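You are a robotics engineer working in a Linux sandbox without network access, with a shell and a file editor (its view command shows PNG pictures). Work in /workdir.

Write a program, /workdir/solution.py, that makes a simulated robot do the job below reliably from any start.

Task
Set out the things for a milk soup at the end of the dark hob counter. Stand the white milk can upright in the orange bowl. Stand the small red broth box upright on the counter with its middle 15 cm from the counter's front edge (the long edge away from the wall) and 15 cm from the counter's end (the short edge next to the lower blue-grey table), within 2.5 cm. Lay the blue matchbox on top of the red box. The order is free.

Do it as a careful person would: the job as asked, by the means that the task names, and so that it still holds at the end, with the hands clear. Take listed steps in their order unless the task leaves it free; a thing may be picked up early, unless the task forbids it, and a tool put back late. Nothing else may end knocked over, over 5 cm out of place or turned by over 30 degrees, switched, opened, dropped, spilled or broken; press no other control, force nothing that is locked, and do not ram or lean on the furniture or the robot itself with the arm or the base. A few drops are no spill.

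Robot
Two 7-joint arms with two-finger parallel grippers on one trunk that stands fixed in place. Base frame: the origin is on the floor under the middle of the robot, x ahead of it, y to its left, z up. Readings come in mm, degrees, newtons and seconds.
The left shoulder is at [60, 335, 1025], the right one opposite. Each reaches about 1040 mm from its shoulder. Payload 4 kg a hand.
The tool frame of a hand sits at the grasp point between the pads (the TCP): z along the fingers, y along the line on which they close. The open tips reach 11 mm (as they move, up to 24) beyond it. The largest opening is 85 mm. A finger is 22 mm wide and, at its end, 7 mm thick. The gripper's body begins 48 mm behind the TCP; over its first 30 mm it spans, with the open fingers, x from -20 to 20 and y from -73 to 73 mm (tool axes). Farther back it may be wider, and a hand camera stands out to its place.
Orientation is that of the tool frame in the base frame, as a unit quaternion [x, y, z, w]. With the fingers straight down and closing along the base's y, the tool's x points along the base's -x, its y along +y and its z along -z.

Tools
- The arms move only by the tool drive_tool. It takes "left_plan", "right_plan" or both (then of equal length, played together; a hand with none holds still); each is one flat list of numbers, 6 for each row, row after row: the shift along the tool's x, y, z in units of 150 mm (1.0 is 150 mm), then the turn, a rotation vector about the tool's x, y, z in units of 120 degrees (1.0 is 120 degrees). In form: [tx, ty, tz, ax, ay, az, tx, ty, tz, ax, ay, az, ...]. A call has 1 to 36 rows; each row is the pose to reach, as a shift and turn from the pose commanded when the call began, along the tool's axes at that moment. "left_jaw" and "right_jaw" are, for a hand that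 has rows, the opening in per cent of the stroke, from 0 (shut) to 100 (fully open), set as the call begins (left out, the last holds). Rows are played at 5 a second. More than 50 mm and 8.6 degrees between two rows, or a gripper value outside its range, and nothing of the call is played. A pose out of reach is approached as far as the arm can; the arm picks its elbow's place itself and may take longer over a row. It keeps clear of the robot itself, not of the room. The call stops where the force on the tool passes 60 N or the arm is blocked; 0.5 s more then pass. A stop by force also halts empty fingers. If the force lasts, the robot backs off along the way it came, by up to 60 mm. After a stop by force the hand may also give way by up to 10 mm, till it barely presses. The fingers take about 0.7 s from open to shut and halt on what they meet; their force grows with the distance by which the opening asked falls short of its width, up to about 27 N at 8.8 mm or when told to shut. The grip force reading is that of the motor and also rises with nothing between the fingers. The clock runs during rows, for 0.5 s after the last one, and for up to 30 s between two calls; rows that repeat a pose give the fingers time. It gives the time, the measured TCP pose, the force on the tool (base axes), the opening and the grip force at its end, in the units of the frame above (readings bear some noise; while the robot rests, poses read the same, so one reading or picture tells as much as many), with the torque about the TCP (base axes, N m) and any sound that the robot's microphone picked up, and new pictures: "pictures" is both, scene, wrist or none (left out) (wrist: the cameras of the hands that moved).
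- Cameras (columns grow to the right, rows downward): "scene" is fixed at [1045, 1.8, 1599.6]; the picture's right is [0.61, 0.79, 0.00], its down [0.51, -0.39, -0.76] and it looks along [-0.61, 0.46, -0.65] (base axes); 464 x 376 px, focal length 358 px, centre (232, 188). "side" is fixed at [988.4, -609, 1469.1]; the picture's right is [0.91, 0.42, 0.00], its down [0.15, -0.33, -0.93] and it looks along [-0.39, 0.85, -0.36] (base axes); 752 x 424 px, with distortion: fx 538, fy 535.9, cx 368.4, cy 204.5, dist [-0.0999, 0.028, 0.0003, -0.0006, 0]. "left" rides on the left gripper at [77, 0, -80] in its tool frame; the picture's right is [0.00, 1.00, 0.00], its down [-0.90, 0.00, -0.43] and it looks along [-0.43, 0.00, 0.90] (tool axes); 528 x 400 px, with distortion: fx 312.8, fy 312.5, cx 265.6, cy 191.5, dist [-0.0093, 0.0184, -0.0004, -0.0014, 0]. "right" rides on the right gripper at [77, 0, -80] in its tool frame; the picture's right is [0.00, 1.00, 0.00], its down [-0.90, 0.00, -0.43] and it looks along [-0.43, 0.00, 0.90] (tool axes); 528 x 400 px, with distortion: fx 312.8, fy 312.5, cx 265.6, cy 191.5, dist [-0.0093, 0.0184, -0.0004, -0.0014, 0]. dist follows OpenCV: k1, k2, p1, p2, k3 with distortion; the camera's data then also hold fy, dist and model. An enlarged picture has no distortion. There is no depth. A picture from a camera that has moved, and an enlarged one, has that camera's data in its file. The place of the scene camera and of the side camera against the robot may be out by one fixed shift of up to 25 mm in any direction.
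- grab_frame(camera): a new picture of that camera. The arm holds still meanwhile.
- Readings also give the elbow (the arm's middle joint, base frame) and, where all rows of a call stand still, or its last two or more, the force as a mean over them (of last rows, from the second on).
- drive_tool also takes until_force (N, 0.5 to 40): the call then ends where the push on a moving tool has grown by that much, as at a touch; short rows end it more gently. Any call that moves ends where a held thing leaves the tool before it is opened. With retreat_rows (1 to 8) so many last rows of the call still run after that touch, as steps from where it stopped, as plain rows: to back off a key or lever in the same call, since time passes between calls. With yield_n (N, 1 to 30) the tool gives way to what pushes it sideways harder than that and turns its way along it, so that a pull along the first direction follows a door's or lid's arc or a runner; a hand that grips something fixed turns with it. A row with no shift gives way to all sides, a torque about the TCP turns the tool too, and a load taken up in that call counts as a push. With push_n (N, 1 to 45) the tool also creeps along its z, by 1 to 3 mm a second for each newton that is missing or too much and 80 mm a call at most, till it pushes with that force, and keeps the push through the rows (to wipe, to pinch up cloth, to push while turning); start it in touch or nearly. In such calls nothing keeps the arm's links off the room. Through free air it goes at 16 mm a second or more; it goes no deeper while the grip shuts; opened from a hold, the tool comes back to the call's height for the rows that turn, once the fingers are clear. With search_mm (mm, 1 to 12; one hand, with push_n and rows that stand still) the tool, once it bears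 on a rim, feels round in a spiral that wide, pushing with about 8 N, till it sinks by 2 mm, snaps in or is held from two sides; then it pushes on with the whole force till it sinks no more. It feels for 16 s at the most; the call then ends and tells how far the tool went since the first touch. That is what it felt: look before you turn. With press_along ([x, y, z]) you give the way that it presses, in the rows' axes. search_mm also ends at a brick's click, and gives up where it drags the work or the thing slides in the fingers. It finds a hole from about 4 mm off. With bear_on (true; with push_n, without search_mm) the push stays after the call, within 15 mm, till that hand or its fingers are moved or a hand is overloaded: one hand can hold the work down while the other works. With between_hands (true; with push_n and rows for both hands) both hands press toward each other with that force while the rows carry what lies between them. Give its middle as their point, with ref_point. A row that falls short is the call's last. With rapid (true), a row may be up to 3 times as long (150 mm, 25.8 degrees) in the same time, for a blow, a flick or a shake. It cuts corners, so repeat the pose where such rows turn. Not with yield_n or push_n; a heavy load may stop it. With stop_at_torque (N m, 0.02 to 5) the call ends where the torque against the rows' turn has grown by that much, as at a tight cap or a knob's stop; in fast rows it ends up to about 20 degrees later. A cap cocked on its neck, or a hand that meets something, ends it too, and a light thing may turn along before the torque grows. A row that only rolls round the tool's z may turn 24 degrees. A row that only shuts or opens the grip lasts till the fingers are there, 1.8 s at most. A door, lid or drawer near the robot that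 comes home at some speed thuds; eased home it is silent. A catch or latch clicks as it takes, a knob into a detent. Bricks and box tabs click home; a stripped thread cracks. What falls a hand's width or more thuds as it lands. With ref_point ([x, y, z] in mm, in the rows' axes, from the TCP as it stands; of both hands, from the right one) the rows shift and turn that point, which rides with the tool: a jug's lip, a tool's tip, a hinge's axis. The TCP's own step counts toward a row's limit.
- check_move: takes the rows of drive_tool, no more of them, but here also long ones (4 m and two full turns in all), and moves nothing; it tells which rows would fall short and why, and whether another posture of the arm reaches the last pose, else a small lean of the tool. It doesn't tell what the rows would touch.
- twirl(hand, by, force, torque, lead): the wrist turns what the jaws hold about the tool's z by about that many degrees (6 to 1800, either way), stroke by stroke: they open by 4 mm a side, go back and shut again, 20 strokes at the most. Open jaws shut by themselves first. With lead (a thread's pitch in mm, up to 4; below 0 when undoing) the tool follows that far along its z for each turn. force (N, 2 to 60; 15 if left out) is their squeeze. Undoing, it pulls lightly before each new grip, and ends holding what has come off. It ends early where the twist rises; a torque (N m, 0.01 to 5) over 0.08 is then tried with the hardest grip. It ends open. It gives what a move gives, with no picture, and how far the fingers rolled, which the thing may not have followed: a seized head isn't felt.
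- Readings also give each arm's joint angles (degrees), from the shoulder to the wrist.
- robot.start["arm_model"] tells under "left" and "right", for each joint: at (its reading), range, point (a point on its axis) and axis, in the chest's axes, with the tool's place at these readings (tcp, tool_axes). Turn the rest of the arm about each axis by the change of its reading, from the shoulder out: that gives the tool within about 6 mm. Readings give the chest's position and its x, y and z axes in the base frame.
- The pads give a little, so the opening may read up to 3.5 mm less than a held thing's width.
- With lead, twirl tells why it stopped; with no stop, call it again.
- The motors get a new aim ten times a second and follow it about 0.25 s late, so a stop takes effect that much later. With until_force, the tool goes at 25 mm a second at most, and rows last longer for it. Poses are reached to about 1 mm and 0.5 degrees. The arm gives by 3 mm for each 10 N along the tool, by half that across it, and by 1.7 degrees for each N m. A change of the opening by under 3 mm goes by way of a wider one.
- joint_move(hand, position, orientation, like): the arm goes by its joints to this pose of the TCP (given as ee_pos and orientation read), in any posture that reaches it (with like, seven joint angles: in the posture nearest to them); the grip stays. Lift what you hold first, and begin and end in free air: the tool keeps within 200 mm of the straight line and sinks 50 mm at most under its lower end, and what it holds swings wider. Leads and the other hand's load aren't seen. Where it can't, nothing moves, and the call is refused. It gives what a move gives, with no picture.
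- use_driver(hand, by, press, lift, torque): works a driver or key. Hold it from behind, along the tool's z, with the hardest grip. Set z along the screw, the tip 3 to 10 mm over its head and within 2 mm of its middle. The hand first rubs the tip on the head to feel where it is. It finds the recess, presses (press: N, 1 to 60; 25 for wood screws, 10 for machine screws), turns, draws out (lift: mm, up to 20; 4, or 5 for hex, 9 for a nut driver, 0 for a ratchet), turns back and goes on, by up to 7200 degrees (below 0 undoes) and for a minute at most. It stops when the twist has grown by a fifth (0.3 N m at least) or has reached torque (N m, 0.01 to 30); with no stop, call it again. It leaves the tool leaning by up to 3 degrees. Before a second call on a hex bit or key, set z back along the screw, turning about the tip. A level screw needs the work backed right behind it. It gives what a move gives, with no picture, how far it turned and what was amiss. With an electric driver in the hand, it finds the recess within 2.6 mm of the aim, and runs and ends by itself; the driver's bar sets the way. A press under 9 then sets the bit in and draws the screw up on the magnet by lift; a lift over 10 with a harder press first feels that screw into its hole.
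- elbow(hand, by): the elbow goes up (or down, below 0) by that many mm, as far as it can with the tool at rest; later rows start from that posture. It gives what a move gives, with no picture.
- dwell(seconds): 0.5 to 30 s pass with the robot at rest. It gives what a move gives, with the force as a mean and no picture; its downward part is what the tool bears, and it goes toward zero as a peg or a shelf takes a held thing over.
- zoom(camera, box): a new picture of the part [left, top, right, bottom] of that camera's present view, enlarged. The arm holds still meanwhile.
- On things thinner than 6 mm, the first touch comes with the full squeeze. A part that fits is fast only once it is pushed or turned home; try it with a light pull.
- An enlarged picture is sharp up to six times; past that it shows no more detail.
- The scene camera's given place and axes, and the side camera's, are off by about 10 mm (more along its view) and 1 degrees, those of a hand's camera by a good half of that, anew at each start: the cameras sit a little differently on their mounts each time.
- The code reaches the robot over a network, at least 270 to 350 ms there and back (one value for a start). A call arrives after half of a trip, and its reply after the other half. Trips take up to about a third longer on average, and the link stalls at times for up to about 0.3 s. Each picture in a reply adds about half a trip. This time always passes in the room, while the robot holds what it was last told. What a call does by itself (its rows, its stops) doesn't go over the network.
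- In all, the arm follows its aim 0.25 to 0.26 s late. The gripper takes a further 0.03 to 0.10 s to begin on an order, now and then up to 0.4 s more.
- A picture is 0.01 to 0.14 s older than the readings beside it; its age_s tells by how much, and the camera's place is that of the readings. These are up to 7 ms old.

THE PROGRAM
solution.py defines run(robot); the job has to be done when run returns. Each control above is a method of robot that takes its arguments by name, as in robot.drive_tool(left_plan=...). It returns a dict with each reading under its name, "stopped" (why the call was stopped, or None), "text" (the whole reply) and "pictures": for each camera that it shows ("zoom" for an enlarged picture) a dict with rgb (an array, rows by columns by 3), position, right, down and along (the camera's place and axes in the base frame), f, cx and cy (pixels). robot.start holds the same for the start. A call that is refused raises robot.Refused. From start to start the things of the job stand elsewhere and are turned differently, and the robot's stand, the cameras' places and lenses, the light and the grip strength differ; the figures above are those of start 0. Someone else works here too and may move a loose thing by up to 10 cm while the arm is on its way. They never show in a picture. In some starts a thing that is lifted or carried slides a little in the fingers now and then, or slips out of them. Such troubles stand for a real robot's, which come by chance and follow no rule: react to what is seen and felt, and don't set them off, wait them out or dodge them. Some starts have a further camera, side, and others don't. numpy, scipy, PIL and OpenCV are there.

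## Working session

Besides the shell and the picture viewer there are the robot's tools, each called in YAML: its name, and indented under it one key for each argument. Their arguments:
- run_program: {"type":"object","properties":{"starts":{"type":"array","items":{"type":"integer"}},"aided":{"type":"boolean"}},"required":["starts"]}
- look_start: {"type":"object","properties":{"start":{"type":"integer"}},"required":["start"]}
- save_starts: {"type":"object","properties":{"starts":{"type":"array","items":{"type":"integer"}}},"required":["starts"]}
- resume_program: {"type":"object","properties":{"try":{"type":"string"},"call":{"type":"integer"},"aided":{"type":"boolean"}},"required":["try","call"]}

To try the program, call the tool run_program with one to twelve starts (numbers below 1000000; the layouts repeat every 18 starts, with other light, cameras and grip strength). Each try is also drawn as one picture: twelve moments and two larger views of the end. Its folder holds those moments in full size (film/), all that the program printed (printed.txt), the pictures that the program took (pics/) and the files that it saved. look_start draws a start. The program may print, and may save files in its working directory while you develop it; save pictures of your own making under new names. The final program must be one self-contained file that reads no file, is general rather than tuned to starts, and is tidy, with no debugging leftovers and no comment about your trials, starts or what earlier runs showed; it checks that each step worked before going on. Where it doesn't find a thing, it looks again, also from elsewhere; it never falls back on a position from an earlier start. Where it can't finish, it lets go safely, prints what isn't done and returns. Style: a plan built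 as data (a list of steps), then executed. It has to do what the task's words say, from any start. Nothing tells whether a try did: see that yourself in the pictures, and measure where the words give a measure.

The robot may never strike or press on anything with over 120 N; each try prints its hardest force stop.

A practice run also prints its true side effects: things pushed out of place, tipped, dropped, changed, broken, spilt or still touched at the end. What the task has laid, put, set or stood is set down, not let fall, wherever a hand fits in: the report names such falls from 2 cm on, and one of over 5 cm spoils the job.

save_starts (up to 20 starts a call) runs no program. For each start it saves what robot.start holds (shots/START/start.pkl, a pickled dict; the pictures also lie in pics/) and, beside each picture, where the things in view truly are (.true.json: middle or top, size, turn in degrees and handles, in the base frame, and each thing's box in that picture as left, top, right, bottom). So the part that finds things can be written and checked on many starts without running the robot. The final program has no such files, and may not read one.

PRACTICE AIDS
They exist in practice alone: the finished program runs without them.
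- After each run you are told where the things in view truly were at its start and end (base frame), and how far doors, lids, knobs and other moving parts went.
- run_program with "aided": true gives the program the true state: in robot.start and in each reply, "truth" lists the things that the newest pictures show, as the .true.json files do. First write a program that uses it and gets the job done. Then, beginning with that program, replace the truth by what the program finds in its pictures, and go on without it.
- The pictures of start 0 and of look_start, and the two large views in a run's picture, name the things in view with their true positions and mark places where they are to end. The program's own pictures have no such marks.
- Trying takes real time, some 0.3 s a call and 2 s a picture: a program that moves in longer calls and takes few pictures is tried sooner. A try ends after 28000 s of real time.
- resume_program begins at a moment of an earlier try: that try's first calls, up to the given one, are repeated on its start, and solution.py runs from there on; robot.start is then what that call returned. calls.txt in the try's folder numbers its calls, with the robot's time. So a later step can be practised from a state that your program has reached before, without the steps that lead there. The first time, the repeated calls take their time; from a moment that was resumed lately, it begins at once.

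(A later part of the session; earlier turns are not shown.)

```bash
cd /workdir; ls; ls dev dev/parts; cat dev/parts/1_head.py
```

```text
dev
pics
runs
shots
solution.py
start0
dev:
brief.py
lib0.py
parts
proto.py
tags.py
test_vision.py
tile.py
util.py

dev/parts:
1_head.py
2_vision.py
"""Sets out the things for a milk soup: can in the bowl, broth box on its spot, matchbox on top.

Lengths are in mm and angles in degrees. A pose is a 4 x 4 matrix in the base frame.
The counter's own frame sits in its front corner, with x toward the wall and y along the
front edge, away from the end.
"""
import itertools
from collections import namedtuple
from functools import lru_cache

import cv2
import numpy as np
from scipy import ndimage
from scipy.optimize import least_squares
from scipy.spatial.transform import Rotation

# ---------------------------------------------------------------- the job and the things

SPOT = (150.0, 150.0)  # the broth box's middle, from the front edge and from the end

PLAN = [
    ("clear_hands",),
    ("find_things",),
    ("find_corner",),
    ("put", "can", "bowl"),
    ("put", "broth", "spot"),
    ("put", "match", "broth"),
    ("clear_hands",),
]

# size: length, width and height. foot: a round thing's radius at its foot.
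# colour: hue, its spread and the least saturation. tips: the axes it can tip over about.
Kind = namedtuple("Kind", "label size foot colour tips")
KINDS = {
    "bowl": Kind("orange bowl", (150, 150, 62), 40, (23, 9, 0.62), ""),
    "broth": Kind("red broth box", (70, 30, 50), 0, (2, 9, 0.58), "xy"),
    "match": Kind("blue matchbox", (55, 36, 16), 0, (212, 14, 0.48), "x"),
    "agar": Kind("pink box", (75, 30, 100), 0, (340, 13, 0.28), ""),
    "can": Kind("white milk can", (74, 74, 100), 37, None, "y"),
}
BOWL_FLOOR = 4.0
USUAL_WORKTOP = 900.0  # only the first guess of a height that is then measured
COUNTER_DEPTH = 670.0
FREE_LENGTH = 460.0  # bare counter between the end and the hob
HOB_HEIGHT = 50.0

HANDS = ("left", "right")
UPPER_ARM, FOREARM, WRIST_TO_TCP = 420.8, 314.4, 309.5
STROKE = 85.0
UP = np.array([0.0, 0.0, 1.0])
FINGERS_DOWN = np.diag([1.0, -1.0, -1.0, 1.0])


class Setback(Exception):
    """An action did not work out; the step that asked for it may look again and retry."""


# ---------------------------------------------------------------- geometry

def shift(offset):
    offset = np.asarray(offset, float)
    pose = np.tile(np.eye(4), offset.shape[:-1] + (1, 1))
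    pose[..., :3, 3] = offset
    return pose


def turn(axis, degrees):
    axis = np.eye(3)["xyz".index(axis)] if isinstance(axis, str) else axis
    return swing(np.asarray(degrees, float)[..., None] * axis)


def swing(vector):
    """The pose that only turns, by a rotation vector in degrees."""
    pose = shift(np.zeros(np.shape(vector)))
    pose[..., :3, :3] = Rotation.from_rotvec(vector, degrees=True).as_matrix()
    return pose


def place(pose):
    return pose[..., :3, 3]


def attitude(pose):
    return shift(-place(pose)) @ pose


def carried(pose, points):
    """Points given in the frame of a pose (or of many), in the base frame."""
    return points @ np.swapaxes(pose[..., :3, :3], -1, -2) + place(pose)[..., None, :]


def seen_from(pose, points):
    return (points - place(pose)) @ pose[:3, :3]


def length(vector):
    return np.linalg.norm(vector, axis=-1)


def unit(vector):
    return vector / np.maximum(length(vector), 1e-9)[..., None]


def bearing(vector):
    return np.degrees(np.arctan2(vector[..., 1], vector[..., 0]))


def wrap(degrees):
    return (degrees + 180) % 360 - 180


def apart(a, b):
    """The distance and the angle between two poses."""
    cosine = (np.einsum("...ij,...ij", a[..., :3, :3], b[..., :3, :3]) - 1) / 2
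    return length(place(a) - place(b)), np.degrees(np.arccos(np.clip(cosine, -1, 1)))


def ramp(value, low, high):
    return np.clip((value - low) / (high - low), 0, 1)


def half_size(name):
    return np.array(KINDS[name].size) / 2


def half_height(name, pose):
    """How far a thing reaches below its middle when it is turned like this."""
    half, up = half_size(name), np.abs(pose[2, :3])
    if KINDS[name].foot:
        return half[2] * up[2] + half[0] * length(up[:2])
    return half @ up


def resting(name, pose, level):
    """The same pose, raised or lowered so that the thing rests at this level."""
    return shift(UP * (level + half_height(name, pose) - pose[2, 3])) @ pose


def rest_attitudes(name):
    return [np.eye(4)] + [turn(axis, 90) for axis in KINDS[name].tips]


@lru_cache
def rings(name):
    """The corners of a thing's bottom and top, anticlockwise."""
    half, foot = half_size(name), KINDS[name].foot
    if not foot:
        corners = np.array([[1, 1, 0], [-1, 1, 0], [-1, -1, 0], [1, -1, 0]]) * half
        return corners - UP * half, corners + UP * half
    circle = turn("z", np.arange(0, 360, 10))[:, :3, 0]
    return circle * foot - UP * half, circle * half + UP * half


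def block(low, high, spacing):
    """Points on the faces of a box."""
    axes = [np.linspace(a, b, int(np.ceil(abs(b - a) / spacing)) + 1) for a, b in zip(low, high)]
    points = np.array(list(itertools.product(*axes)))
    return points[(np.isclose(points, low) | np.isclose(points, high)).any(1)]


@lru_cache
def skin(name):
    """Points on a thing's surface."""
    half = half_size(name)
    if not KINDS[name].foot:
        return block(-half, half, 8)
    low, high = rings(name)
    layers = list(np.linspace(low, high, 12))
    if name == "can":
        layers += [ring * (part, part, 1) for ring in (low, high) for part in (0.2, 0.45, 0.72)]
    return np.vstack(layers)


def distance_to(name, pose, points):
    """Signed distance from points to a thing, with the bowl taken as solid."""
    half, foot = half_size(name), KINDS[name].foot
    local = seen_from(pose, points)
    if foot:
        radius, height = length(local[..., :2]), local[..., 2]
        excess = np.stack([radius - half[0], np.abs(height) - half[2]], -1)
    else:
        excess = np.abs(local) - half
    distance = length(np.maximum(excess, 0)) + np.minimum(excess.max(-1), 0)
    if name == "bowl":
        slope = (half[0] - foot) / (2 * half[2])
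        flank = (radius - half[0] - 3 + slope * (half[2] - height)) / np.hypot(1, slope)
        distance = np.maximum(distance, flank)
    return distance


def finger_advance(gap):
    """How far the fingertips have moved forward from their fully open place."""
    return np.sqrt(57.15 ** 2 - (gap / 2 - 4.9) ** 2) - 43.0


@lru_cache
def finger_points(gap):
    y, z = gap / 2, finger_advance(gap)
    finger = np.vstack([
        block((-11, y, z - 3), (11, y + 7.5, z + 11), 7.5),
        block((-11, y, z - 27), (11, y + 13, z - 3), 8),
        block((-19, y + 1, z - 40), (19, y + 15, z - 28), 10),
        block((-15, y + 15, z - 48), (15, y + 31, z - 33), 8),
    ])
    link = block((-15, -6, 0), (15, 6, 0), 15)
    links = [link + p for p in np.linspace((0, y + 26, z - 48), (0, 55 + gap / 10, -68 - gap / 4), 5)]
    finger = np.vstack([finger] + links)
    return np.vstack([finger, finger * (1, -1, 1)])


@lru_cache
def hand_points(gap):
    """Points on the fingers, gripper body, wrist and cameras, in the tool frame."""
    circle = turn("z", np.arange(0, 360, 30))[:, :3, 0]
    return np.vstack([
        finger_points(gap),
        block((-20, -min(gap / 2, 30), -78), (20, min(gap / 2, 30), -48), 11),
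        np.vstack([circle * 46 - UP * z for z in range(82, 311, 25)]),
        block((-66, -20, -142), (-40, 20, -92), 20),
        block((58, -18, -125), (108, 18, -70), 19),
        block((40, -50, -195), (88, 50, -140), 28),
    ])
```

```bash
cd /workdir; cat dev/parts/2_vision.py
```

```text
# ---------------------------------------------------------------- pictures

# match: how well the visible outline agrees with the picture. seen: the share that is visible.
Fit = namedtuple("Fit", "pose match seen score")
NOT_FOUND = Fit(None, 0.0, 0.0, -1.0)
GOOD_MATCH = 0.5
FLAT = np.eye(3)[:2]


class View:
    """One picture with its camera; `mounts` holds the corrections of the cameras' poses."""

    def __init__(self, camera, picture, mounts, robot_balls):
        self.camera, self.mounts, self.robot_balls = camera, mounts, robot_balls
        self.focal = picture["f"]
        self.lens = np.array([[self.focal, 0, picture["cx"]],
                              [0, picture.get("fy", self.focal), picture["cy"]], [0, 0, 1.0]])
        self.given = shift(picture["position"])
        self.given[:3, :3] = np.transpose([picture[k] for k in ("right", "down", "along")])
        distortion = np.array(picture.get("dist", np.zeros(5)), float)
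        self.rgb = cv2.undistort(np.float32(picture["rgb"]) / 255, self.lens, distortion)
        filled = cv2.undistort(np.ones(self.rgb.shape[:2], np.float32), self.lens, distortion)
        self.inside = ndimage.binary_erosion(filled > 0.99, iterations=3)
        self.logs = np.log(self.rgb + np.float32(0.04))
        self.cues = {}

    @property
    def pose(self):
        return corrected(self.given, self.mounts.get(self.camera, np.zeros(6)))

    def project(self, points, pose=None):
        """Pixels and depths of points in the base frame."""
        local = seen_from(self.pose if pose is None else pose, points)
        depth = np.maximum(local[..., 2], 1.0)
        return local[..., :2] / depth[..., None] * self.lens.diagonal()[:2] + self.lens[:2, 2], depth

    def on_level(self, pixel, level):
        pose = self.pose
        ray = pose[:3, :3] @ np.linalg.solve(self.lens, [*pixel, 1.0])
        return place(pose) + ray * (level - pose[2, 3]) / min(ray[2], -1e-3)

    def sample(self, image, pixels, how=cv2.INTER_LINEAR):
        pixels = np.float32(np.clip(pixels, -9, 9999))
        return cv2.remap(image, pixels[..., 0], pixels[..., 1], how, borderValue=0)

    def depth_map(self, things):
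        """How near the robot or one of these things comes to the camera at each pixel."""
        balls = [self.robot_balls] + [np.c_[carried(pose, skin(name)), np.full(len(skin(name)), 5)]
                                      for name, pose in things.items()]
        balls = np.vstack(balls)
        pixels, depth = self.project(balls[:, :3])
        nearest = np.full(self.inside.shape, 1e4, np.float32)
        for i in np.argsort(-depth):
            if depth[i] > 25 and np.abs(pixels[i]).max() < 2000:
                radius = int(self.focal * balls[i, 3] / depth[i] + 2)
                cv2.circle(nearest, (int(pixels[i, 0]), int(pixels[i, 1])), radius, depth[i], -1)
        return nearest * self.inside

    def cue(self, name, blur=0.0):
        """Per pixel: whiteness and either the thing's colour or, for the can, all colours."""
        if (name, blur) not in self.cues:
            if blur:
                layers = cv2.GaussianBlur(self.cue(name), (0, 0), blur)
            elif KINDS[name].colour is None:
                layers = np.dstack([self.logs.min(2), self.logs])
            else:
                hue, saturation, value = cv2.split(cv2.cvtColor(self.rgb, cv2.COLOR_RGB2HSV))
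                own, spread, least = KINDS[name].colour
                colour = (ramp(np.abs(wrap(hue - own)), spread + 3, spread - 3)
                          * ramp(saturation, least - 0.14, least + 0.14) * ramp(value, 0.12, 0.4))
                layers = np.dstack([self.logs.min(2), np.float32(colour)])
            self.cues[name, blur] = layers
        return self.cues[name, blur]


def corrected(camera_pose, mount):
    return camera_pose @ shift(mount[:3]) @ swing(mount[3:])


def outline(view, name, pose, count=96):
    """Points along a thing's outline, their outward normals in the picture, and which are on a lid."""
    low, high = rings(name)
    next_low, next_high = np.roll(low, -1, 0), np.roll(high, -1, 0)
    eye = seen_from(pose, place(view.pose))
    facing = np.sum(np.cross(next_low - low, high - low) * (eye - low), 1) > 0
    edges = [(a, b, False) for a, b in np.stack([low, high], 1)[facing != np.roll(facing, 1)]]
    for ring, following, shown in ((high, next_high, eye[2] > high[0, 2]), (low, next_low, eye[2] < low[0, 2])):
        lid = shown and name == "can"
        edges += [(a, b, lid) for a, b in np.stack([ring, following], 1)[(facing != shown) | lid]]
    starts, ends, on_lid = (np.array(column) for column in zip(*edges))
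    first, last = (view.project(carried(pose, points))[0] for points in (starts, ends))
    normals = unit(last - first) @ [[0, 1], [-1, 0]]
    normals *= np.sign(np.sum(normals * (first - view.project(place(pose))[0]), 1))[:, None]
    run = np.r_[0, np.cumsum(length(last - first) + 1e-6)]
    position = np.interp((np.arange(count) + 0.5) / count * run[-1], run, np.arange(len(run)))
    edge = position.astype(int)
    points = starts[edge] + (ends - starts)[edge] * (position - edge)[:, None]
    return points, normals[edge], on_lid[edge]


def best_nearby(view, name, pose, depth_map, grain, offsets, turns):
    """The best among the poses that differ from this one by an offset and a turn."""
    points, normals, on_lid = outline(view, name, pose)
    poses = (shift(place(pose) + offsets)[:, None] @ (turns @ attitude(pose))).reshape(-1, 4, 4)
    pixels, depth = view.project(carried(poses, points))
    blur = 2 ** (round(2 * np.log2(np.clip(grain * view.focal / np.median(depth), 1, 32))) / 2)
    cue = view.cue(name, 0.7 * blur)
    step = view.sample(cue, pixels - normals * 1.3 * blur) - view.sample(cue, pixels + normals * 1.3 * blur)
    paler = np.tanh(step[..., 0] / 0.6)
    if name == "can":
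        contrast = np.where(on_lid, np.tanh(length(step[..., 1:]) / 0.7), paler)
    else:
        contrast = step[..., 1] if name == "bowl" else np.maximum(step[..., 1], 0.6 * paler - 0.1)
    visible = view.sample(depth_map, pixels, cv2.INTER_NEAREST) > depth + 2
    scores = np.where(visible, contrast, 0.3).mean(1)
    scores -= 1e-5 * length(place(poses) - place(pose))
    best = scores.argmax()
    match = contrast[best, visible[best]].mean() if visible[best].any() else 0.0
    return Fit(poses[best], match, visible[best].mean(), scores[best])


def grid(directions, reach, step):
    steps = np.arange(-round(reach / step), round(reach / step) + 1) * step
    return np.array(list(itertools.product(steps, repeat=len(directions)))) @ directions


def refine(view, name, pose, depth_map, coarsest=4, directions=FLAT, axis=UP):
    """Moves a pose along these directions and about this axis until its outline fits best."""
    spins = KINDS[name].foot and abs(pose[:3, 2] @ axis) > 0.9
    angles = np.zeros(1) if spins else np.degrees(np.arange(-2, 3) / 2 / half_size(name).max())
    for grain in (g for g in (8, 4, 2, 1, 0.5) if g <= coarsest):
        for _ in range(4):
            fit = best_nearby(view, name, pose, depth_map, grain,
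                              grid(directions, grain, grain / 2), turn(axis, angles * grain))
            settled = np.allclose(fit.pose, pose)
            pose = fit.pose
            if settled:
                break
    return fit


def patches(view, name, level):
    """Where, on this level, the largest patches of a thing's colour lie."""
    mask = cv2.morphologyEx(np.uint8(view.cue(name)[..., 1] > 0.45), cv2.MORPH_CLOSE, np.ones((5, 5)))
    _, _, stats, centres = cv2.connectedComponentsWithStats(mask)
    found = []
    for area, centre in sorted(zip(stats[1:, cv2.CC_STAT_AREA], centres[1:].tolist()), reverse=True):
        point = view.on_level(centre, level)
        real_area = area * (view.project(point)[1] / view.focal) ** 2
        if area > 20 and 0.08 < real_area / np.prod(np.sort(KINDS[name].size)[1:]) < 3:
            found.append(point)
    return found


def search(view, name, seeds, depth_map, attitudes, span):
    """The best fit, in any of these attitudes, near any seed: a point on the level it rests on."""
    found = []
    for rank, rest in enumerate(attitudes):
        headings = [0] if KINDS[name].foot and rank == 0 else range(0, 180, 15)
        rough = [best_nearby(view, name, resting(name, shift(seed) @ turn("z", heading) @ rest, seed[2]),
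                             depth_map, 6, grid(FLAT, span, 6), np.eye(4)[None])
                 for seed in seeds for heading in headings]
        for fit in sorted(rough, key=lambda f: -f.score)[:4]:
            fit = refine(view, name, fit.pose, depth_map)
            found.append(fit._replace(score=fit.score - (0.04 if rank else 0)))
    return sorted(found, key=lambda f: -f.score)


def adjust(sightings, worktop):
    """Camera corrections, the counter's height and the landmarks' places that fit all sightings.

    A sighting is (view, landmark, height over the counter, pixel). Gives also each one's miss in mm.
    """
    cameras = sorted({view.camera for view, *_ in sightings})
    marks = {mark: view.on_level(pixel, worktop + height)[:2] for view, mark, height, pixel in sightings}
    spread = np.ravel([[6] * 3 + [0.6] * 3 if c in HANDS else [18] * 3 + [1.0] * 3 for c in cameras])

    def unpack(x):
        mounts = dict(zip(cameras, x[1:1 + len(spread)].reshape(-1, 6)))
        return mounts, x[0], dict(zip(marks, x[1 + len(spread):].reshape(-1, 2)))

    def misses(x):
        mounts, level, places = unpack(x)
        fixes = {camera: corrected(np.eye(4), mount) for camera, mount in mounts.items()}
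        out = []
        for view, mark, height, pixel in sightings:
            expected, depth = view.project(np.r_[places[mark], level + height], view.given @ fixes[view.camera])
            out.append((expected - pixel) * depth / view.focal)
        return np.array(out)

    def residuals(x):
        noise = np.array([0.7 if view.camera in HANDS else 2.0 for view, *_ in sightings])
        miss = misses(x) / noise[:, None]
        miss /= (1 + length(miss)[:, None] ** 2 / 4) ** 0.25
        return np.r_[miss.ravel(), x[1:1 + len(spread)] / spread, (x[0] - USUAL_WORKTOP) / 3]

    start = np.r_[worktop, np.zeros(len(spread)), np.ravel(list(marks.values()))]
    solved = least_squares(residuals, start, x_scale="jac", max_nfev=40).x
    return *unpack(solved), length(misses(solved))
```

```bash
cd /workdir; cat dev/proto.py; cat dev/test_vision.py
```

```text
import pickle, time, os
import numpy as np, cv2
from scipy.spatial.transform import Rotation as Rot
np.set_printoptions(precision=2,suppress=True,linewidth=200)
DOWN=np.diag([1.,-1.,-1.])
SH={'left':np.array([60,335,1025.]),'right':np.array([60,-335,1025.])}
def rz(a): return Rot.from_euler('z',a,degrees=True).as_matrix()
def wrap(a): return (a+180)%360-180
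def orient(heading,tilt=0,roll=0):
    return rz(heading)@Rot.from_euler('y',-tilt,degrees=True).as_matrix()@DOWN@rz(roll)
def split(R):
    z=R[:,2]; ax=np.cross([0,0,-1.],z); s=np.linalg.norm(ax)
    sw=ax/max(s,1e-9)*np.arctan2(s,-z[2])
    x=Rot.from_rotvec(-sw).apply(R[:,0])
    return sw,np.degrees(np.arctan2(x[1],x[0]))
def join(sw,h): return Rot.from_rotvec(sw).as_matrix()@rz(h)@DOWN
class Bot:
    def __init__(s,robot):
        s.r=robot; s.last=robot.start; s.log=[robot.start]; s.truth={}; s.note(robot.start)
    def note(s,r):
        for t in r.get('truth') or []:
            if isinstance(t,dict): s.truth[t['name']]=t
    def call(s,name,**k):
        r=getattr(s.r,name)(**k)
        if 'left_ee_pos' in r: s.last=r
        r['call']=(name,{a:b for a,b in k.items() if 'plan' not in a})
        s.log.append(r); s.note(r); return r
    def pose(s,h): return np.array(s.last[h+'_ee_pos']),Rot.from_quat(s.last[h+'_orientation']).as_matrix()
    def out(s,h,p):
        d=p-SH[h]; return np.degrees(np.arctan2(d[1],d[0]))
    def path(s,h,p1,R1,step=35,turn=7.5):
        p0,R0=s.pose(h); sw0,h0=split(R0); sw1,h1=split(R1)
        t0=wrap(h0-s.out(h,p0)); j7=s.last[h+'_joint angles'][6]*(-1 if h=='left' else 1)
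        t0=j7+wrap(t0-j7)
        h0=s.out(h,p0)+t0; h1=s.out(h,p1)+wrap(h1-s.out(h,p1))
        n=int(np.ceil(max(np.linalg.norm(p1-p0)/step,(abs(h1-h0)+np.degrees(np.linalg.norm(sw1-sw0)))/turn,1)))
        return [(p0+(p1-p0)*u,join(sw0+(sw1-sw0)*u,h0+(h1-h0)*u)) for u in np.arange(1,n+1)/n]
    def rows(s,h,poses):
        p0,R0=s.pose(h); o=[]
        for p,R in poses: o+=list(R0.T@(p-p0)/150)+list(Rot.from_matrix(R0.T@R).as_rotvec(degrees=True)/120)
        return [float(v) for v in o]
    def go(s,h,p,R,step=35,jaw=None,pictures=None,hold=1,**k):
        P=s.path(h,np.array(p,float),R,step); P+=[P[-1]]*hold
        while P:
            c,P=P[:22] if len(P)>22 and step>10 else P[:36],P[22:] if len(P)>22 and step>10 else P[36:]
            a={h+'_plan':s.rows(h,c)}
            if jaw is not None: a[h+'_jaw']=jaw
            if pictures and not P: a['pictures']=pictures
            r=s.call('drive_tool',**a,**k)
            if r['stopped']: break
        pp,RR=s.pose(h)
        print(h,'t',r['t'],'err',pp-p,round(np.degrees(Rot.from_matrix(RR.T@R).magnitude()),2),'J',r[h+'_joint angles'],'F',r[h+'_contact_force'],'gap',r[h+'_finger_gap'],r[h+'_finger_force'],'stop',r['stopped'])
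        return r
    def save(s): pickle.dump(s.log,open('log.pkl','wb'))
N={'can':'evaporated milk can','bowl':'melamine bowl','broth':'broth cube box','match':'safety match box','agar':'agar powder box','top':'hob counter end top'}
def reach(h,p,R):
    W=p-309.5*R[:,2]; v=W-SH[h]; d=np.linalg.norm(v)
    if d>725 or d<330: return 1e3
    a=(420.8**2-314.4**2+d*d)/(2*d); u=v/d; up=np.array([0,0,1.])-u*u[2]; up/=np.linalg.norm(up)
    E=SH[h]+a*u+np.sqrt(420.8**2-a*a)*up
    j6=np.degrees(np.arccos((W-E)@R[:,2]/314.4))
    tw=abs(wrap(split(R)[1]-np.degrees(np.arctan2(v[1],v[0]))))
    return max(0,d-660)**2/600+max(0,j6-100)**2/20+max(0,25-j6)**2/100+max(0,tw-100)**2/100+(tw/100)**2*0.3
def camlook(h,T,az,el,dist,roll):
    R0=orient(az,el+25.5); along=R0@np.array([-.43,0,.903])
    R=Rot.from_rotvec(along*np.radians(roll)).as_matrix()@R0
    c=np.array(T)-dist*along
    R=R@Rot.from_euler('y',8,degrees=True).as_matrix().T
    return c-R@np.array([77,0,-80.]),R
def run(robot):
    import sys; sys.stdout=open('out.txt','w',buffering=1)
    b=Bot(robot); T=b.truth
    pos=lambda n:np.array(T[N[n]]['centre'])
    def show(tag):
        print(tag,{k:(T[v]['centre'],T[v]['yaw'],T[v]['tilt']) for k,v in N.items() if v in T and k!='top'})
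        b.log[-1]['tag']=tag
    def park(h):
        s=1 if h=='left' else -1
        p,R=b.pose(h)
        if p[2]<1080: b.go(h,[p[0],p[1],1100],R)
        b.go(h,[371,553*s,1180],orient(35*s,5),jaw=100)
    def look(h,Tg,el,dist,roll,tag):
        best=None
        for e in range(el,50,5):
            for da in (0,-20,20):
                p,R=camlook(h,Tg,b.out(h,Tg)+da,e,dist,roll); c=reach(h,p,R)+(e-el)/10+abs(da)/20
                if best is None or c<best[0]: best=c,p,R
        if best[0]>30: print('no look',tag); return
        b.go(h,best[1],best[2],hold=5,pictures='wrist'); show(tag)
    try:
        top=T[N['top']]; yaw=top['yaw']+180; goal=np.array(top['top'])+rz(yaw)@[-140,-80,0]; corner=goal+rz(yaw)@[-150,-150,0]
        park('left'); park('right'); b.call('grab_frame',camera='scene'); show('parked')
        if 'side' in robot.start['pictures']: b.call('grab_frame',camera='side')
        cur=None; done=set()
        for name in ('can','broth','match'):
            def plan(hands):
                best=None; c=pos(name); yw=T[N[name]]['yaw']
                for h in hands:
                    for tilt in (range(20,61,5) if name=='can' else range(0,41,5)):
                        for hd in ([b.out(h,c)+d for d in (-10,0,10)] if name=='can' else (yw,yw+180)):
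                            R=orient(hd,tilt); z=R[:,2]; t=np.radians(tilt)
                            off={'can':np.array([0,0,26.])-4*z,'broth':np.array([0,0,5.])-4*z,'match':np.array([0,0,-8+3+22.5*np.cos(t)+11*np.sin(t)])-z*[1,1,0]*15}[name]
                            dst={'can':pos('bowl')+[0,0,26],'broth':goal+[0,0,25],'match':pos('broth')+[0,0,33]}[name]
                            for hd2 in ([T[N['broth']]['yaw'],T[N['broth']]['yaw']+180] if name=='match' else [b.out(h,dst)+d for d in (-20,0,20)]):
                                R2=orient(hd2,tilt); p2=dst+rz(hd2-hd)@off
                                k=reach(h,c+off,R)+reach(h,c+off+[0,0,90],R)+reach(h,p2,R2)+reach(h,p2+[0,0,80],R2)+tilt/20+(0 if h==cur else 1)
                                if best is None or k<best[0]: best=k,h,c+off,R,p2,R2,tilt,off,hd,hd2
                return best
            k,h,p,R,p2,R2,tilt,off,hd,hd2=plan(('left','right')); print('PLAN',name,k,h,tilt,hd,hd2)
            if cur and cur!=h: park(cur)
            cur=h
            if h not in done:
                done.add(h); mid=(pos('bowl')+pos('broth')+pos('match'))/3
                look(h,mid,0,380,0,'cal'); look(h,mid,15,330,-70,'cal'); look(h,mid,0,330,70,'cal'); look(h,mid,30,380,0,'cal')
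                if len(done)==1:
                    look(h,corner+rz(yaw)@[60,60,0],0,380,0,'corner'); look(h,corner+rz(yaw)@[110,110,0],-15,330,0,'corner')
            if name=='can': look(h,pos('bowl'),0,280,0,'bowl')
            look(h,pos(name),20 if name=='can' else 0,280,0,'look '+name)
            k,h,p,R,p2,R2,tilt,off,hd,hd2=plan((h,))
            jaw={'can':100,'broth':68,'match':74}[name]
            b.go(h,p-50*R[:,2]+[0,0,35],R,jaw=jaw,hold=4,pictures='wrist'); show('pre '+name)
            c0=p-off
            if np.linalg.norm(pos(name)-c0)>3:
                print('MOVED'); look(h,pos(name),20 if name=='can' else 0,280,0,'look '+name); k,h,p,R,p2,R2,tilt,off,hd,hd2=plan((h,))
                b.go(h,p-50*R[:,2]+[0,0,35],R,jaw=jaw,hold=4,pictures='wrist'); show('pre '+name)
            b.go(h,p,R,step=10,hold=3,pictures='wrist'); show('at '+name)
            b.go(h,p,R,jaw=0,hold=5,pictures='wrist'); show('shut '+name)
            b.go(h,p+[0,0,25],R,step=8,hold=4,pictures='both'); show('lift '+name)
            up={'can':95,'broth':120,'match':130}[name]
            b.go(h,p+[0,0,up],R,step=20,hold=2,pictures='wrist'); show('up '+name)
            b.go(h,[p2[0],p2[1],p[2]+up],R2,step=25,hold=4,pictures='both'); show('over '+name)
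            if b.last[h+'_finger_gap']<20: print('LOST'); b.call('dwell',seconds=2); b.call('grab_frame',camera='scene'); show('lost'); continue
            dst={'can':pos('bowl')+[0,0,26],'broth':goal+[0,0,25],'match':pos('broth')+[0,0,33]}[name]; p2=dst+rz(hd2-hd)@off
            b.go(h,p2+[0,0,25],R2,step=15,hold=4,pictures='both'); show('low '+name)
            b.go(h,p2+[0,0,-5],R2,step=1.5,hold=0,until_force=3,pictures='wrist'); show('touch '+name); print(b.last['text'])
            q,Q=b.pose(h); print('touch dz',q-p2)
            b.go(h,q,Q,jaw=jaw,hold=4); 
            b.go(h,q-50*Q[:,2]+[0,0,50],Q,step=15,hold=4,pictures='both'); show('after '+name)
        park(cur); b.call('grab_frame',camera='scene'); show('end')
    finally:
        b.save()
import sys,pickle,glob,time; import numpy as np
np.set_printoptions(precision=1,suppress=True,linewidth=200)
exec(open('/workdir/dev/parts/1_head.py').read()+open('/workdir/dev/parts/2_vision.py').read())
N={'evaporated milk can':'can','melamine bowl':'bowl','broth cube box':'broth','safety match box':'match','agar powder box':'agar'}
def tpose(t): return shift(t['centre'])@turn('z',t['yaw'])
def truth(s): return {N[t['name']]:tpose(t) for t in s['truth'] if t['name'] in N}
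def balls(s,camera):
    out=[]
    for h in HANDS:
        T=shift(s[h+'_ee_pos']); T[:3,:3]=Rotation.from_quat(s[h+'_orientation']).as_matrix(); gap=int(round(s[h+'_finger_gap']))
        if h==camera: p=carried(T,finger_points(gap)); out.append(np.c_[p,np.full(len(p),5)])
        else:
            p=carried(T,hand_points(gap)); out.append(np.c_[p,np.full(len(p),16)])
            sh=np.array([60,335 if h=='left' else -335,1025.]); W=place(T)-WRIST_TO_TCP*T[:3,2]; E=np.array(s[h+'_elbow'])
            p=np.vstack([np.linspace(sh,E,12),np.linspace(E,W,10),np.linspace(W,place(T)-110*T[:3,2],8)]); out.append(np.c_[p,np.full(len(p),55)])
    return np.vstack(out)
def views(d):
    L=pickle.load(open(d+'/log.pkl','rb')); mounts={}; out=[]; T={}
    for s in L:
        if 'left_ee_pos' in s: last=s
        T={**T,**truth(s)}
        for c,p in s['pictures'].items(): out.append((s.get('tag',''),c,p,last,dict(T)))
    return out,mounts
def mk(e,mounts): return View(e[1],e[2],mounts,balls(e[3],e[1]))
def calibrate(V,mounts):
    sight=[]; top=900.
    vs=[(mk(e,mounts),e[4]) for e in V if e[0]=='cal']
    for it in range(2):
        sight=[]
        for v,T in vs:
            for n in ('bowl','broth','match'):
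                dm=v.depth_map({k:p for k,p in T.items() if k!=n})
                f=refine(v,n,T[n],dm,8)
                if f.seen<.8 or f.match<.5: continue
                f=refine(v,n,f.pose,dm,2,np.vstack([FLAT,3*unit(place(f.pose)-place(v.pose))]))
                ref=half_size(n)[2]*(1 if n=='bowl' else 0)
                sight.append((v,(v.camera,n),half_size(n)[2]+ref,v.project(place(f.pose)+UP*ref)[0]))
        m,top,pl,miss=adjust(sight,top); mounts.update(m)
    return top,pl,miss,sight
if __name__=='__main__':
  for d in sorted(glob.glob('runs/00[45]_start*')):
    V,mounts=views(d); t=time.time()
    top,pl,miss,sight=calibrate(V,mounts); T=V[4][4]
    print(d[-7:],'top %.1f'%top,len(miss),'miss %.1f %.1f'%(miss.mean(),miss.max()),*[f'{k[0][0]}{k[1][:2]}{v-place(T[k[1]])[:2]}' for k,v in pl.items()],*mounts.values(),'%.1fs'%(time.time()-t))
```

View /workdir/start0/pics/000_scene.png

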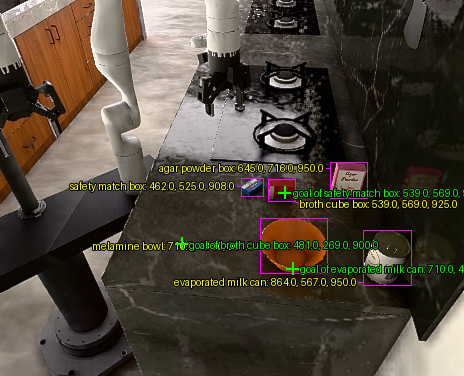

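```bash
cd /workdir; cat dev/tags.py dev/tile.py dev/util.py dev/brief.py; python dev/tags.py pics/t1.png 4 "runs/005_start1:parked@scene,corner" "runs/005_start3:parked@scene,corner" "runs/004_start0:parked@scene,corner" 2>&1 | tail -3
```

```text
import pickle,sys,cv2,numpy as np
out=sys.argv[1]; cols=int(sys.argv[2]); ims=[]
for spec in sys.argv[3:]:
    d,tags=spec.split(':',1); L=pickle.load(open(d+'/log.pkl','rb'))
    for t in tags.split(','):
        cam=None
        if '@' in t: t,cam=t.split('@')
        for s in L:
            if s.get('tag')==t:
                for c,p in s['pictures'].items():
                    if (cam==c) or (cam is None and c in('left','right')):
                        im=p['rgb'][:,:,::-1].copy(); cv2.putText(im,d.split('_')[-1]+' '+t,(5,15),0,0.5,(0,255,255),1); ims.append(im)
h=400;w=528
o=np.zeros(((len(ims)+cols-1)//cols*h,cols*w,3),np.uint8)
for k,im in enumerate(ims): im=im[:h,:w]; o[k//cols*h:k//cols*h+im.shape[0],k%cols*w:k%cols*w+im.shape[1]]=im
cv2.imwrite(out,cv2.resize(o,None,fx=.75,fy=.75,interpolation=cv2.INTER_AREA))
import sys,cv2,numpy as np,os
out=sys.argv[1]; cols=int(sys.argv[2]); fs=sys.argv[3:]
ims=[]
for f in fs:
    im=cv2.imread(f); s=min(528/im.shape[1],400/im.shape[0]) if (im.shape[1]>528 or im.shape[0]>400) else 1
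    if s!=1: im=cv2.resize(im,None,fx=s,fy=s,interpolation=cv2.INTER_AREA)
    cv2.putText(im,os.path.basename(f)[:-4],(5,15),0,0.5,(0,255,255),1); ims.append(im)
h=max(i.shape[0] for i in ims);w=max(i.shape[1] for i in ims)
o=np.zeros(((len(ims)+cols-1)//cols*h,cols*w,3),np.uint8)
for k,im in enumerate(ims): o[k//cols*h:k//cols*h+im.shape[0],k%cols*w:k%cols*w+im.shape[1]]=im
cv2.imwrite(out,o)
import pickle,numpy as np,cv2,json,glob
from scipy.spatial.transform import Rotation as Rot
np.set_printoptions(precision=2,suppress=True,linewidth=200)
def proj(p,X):
    R=np.array([p['right'],p['down'],p['along']]); c=(np.asarray(X,float)-p['position'])@R.T
    x,y=c[...,0]/c[...,2],c[...,1]/c[...,2]
    k1,k2,p1,p2,k3=p.get('dist',np.zeros(5)); r=x*x+y*y; g=1+k1*r+k2*r*r
    return np.stack([p['f']*(x*g+2*p1*x*y+p2*(r+2*x*x))+p['cx'],p.get('fy',p['f'])*(y*g+p1*(r+2*y*y)+2*p2*x*y)+p['cy']],-1)
def rect(p,o,u,v,w,h,s=1.0):
    a,b=np.meshgrid(np.arange(int(w*s))/s,np.arange(int(h*s))/s)
    q=proj(p,np.array(o)+a[...,None]*np.array(u)+b[...,None]*np.array(v)).astype(np.float32)
    return cv2.remap(p['rgb'][:,:,::-1].copy(),q[...,0],q[...,1],cv2.INTER_LINEAR)
def grid(im,step,x0=0,y0=0,s=1.0,sx=1,sy=1):
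    im=im.copy()
    for k in range(0,im.shape[1],int(step*s)):
        for y in range(0,im.shape[0],int(step*s)): cv2.circle(im,(k,y),1,(0,255,255),-1)
        cv2.putText(im,str(int(x0+sx*k/s)),(k,10),0,0.35,(0,255,0),1)
    for y in range(0,im.shape[0],int(step*s)): cv2.putText(im,str(int(y0+sy*y/s)),(0,y),0,0.35,(0,255,0),1)
    return im
import pickle,sys,numpy as np
L=pickle.load(open(sys.argv[1]+'/log.pkl','rb'))
N={'can':'evaporated milk can','bowl':'melamine bowl','broth':'broth cube box','match':'safety match box','agar':'agar powder box'}
prev={}
for i,s in enumerate(L):
    T={t['name']:t for t in s.get('truth',[])}
    ch=[]
    for k,v in N.items():
        if v in T:
            c=([int(a) for a in T[v]['centre']],T[v]['yaw'],T[v]['tilt'])
            if prev.get(k)!=c and i: ch.append(f'{k}{c}')
            prev[k]=c
    h='left' if 'left_jaw' in s.get('call',(0,{}))[1] else None
    if 't' in s:
        mv=[h for h in ('left','right') if i and np.linalg.norm(np.array(s[h+'_ee_pos'])-last[h+'_ee_pos'])>1.5 or i and abs(s[h+'_finger_gap']-last[h+'_finger_gap'])>2]
        last=s
        print(i,s['t'],s.get('tag',''),[(h,s[h+'_ee_pos'],s[h+'_finger_gap'],s[h+'_finger_force'],s[h+'_contact_force']) for h in mv],*ch,(s['stopped'] or '')[:110])
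```

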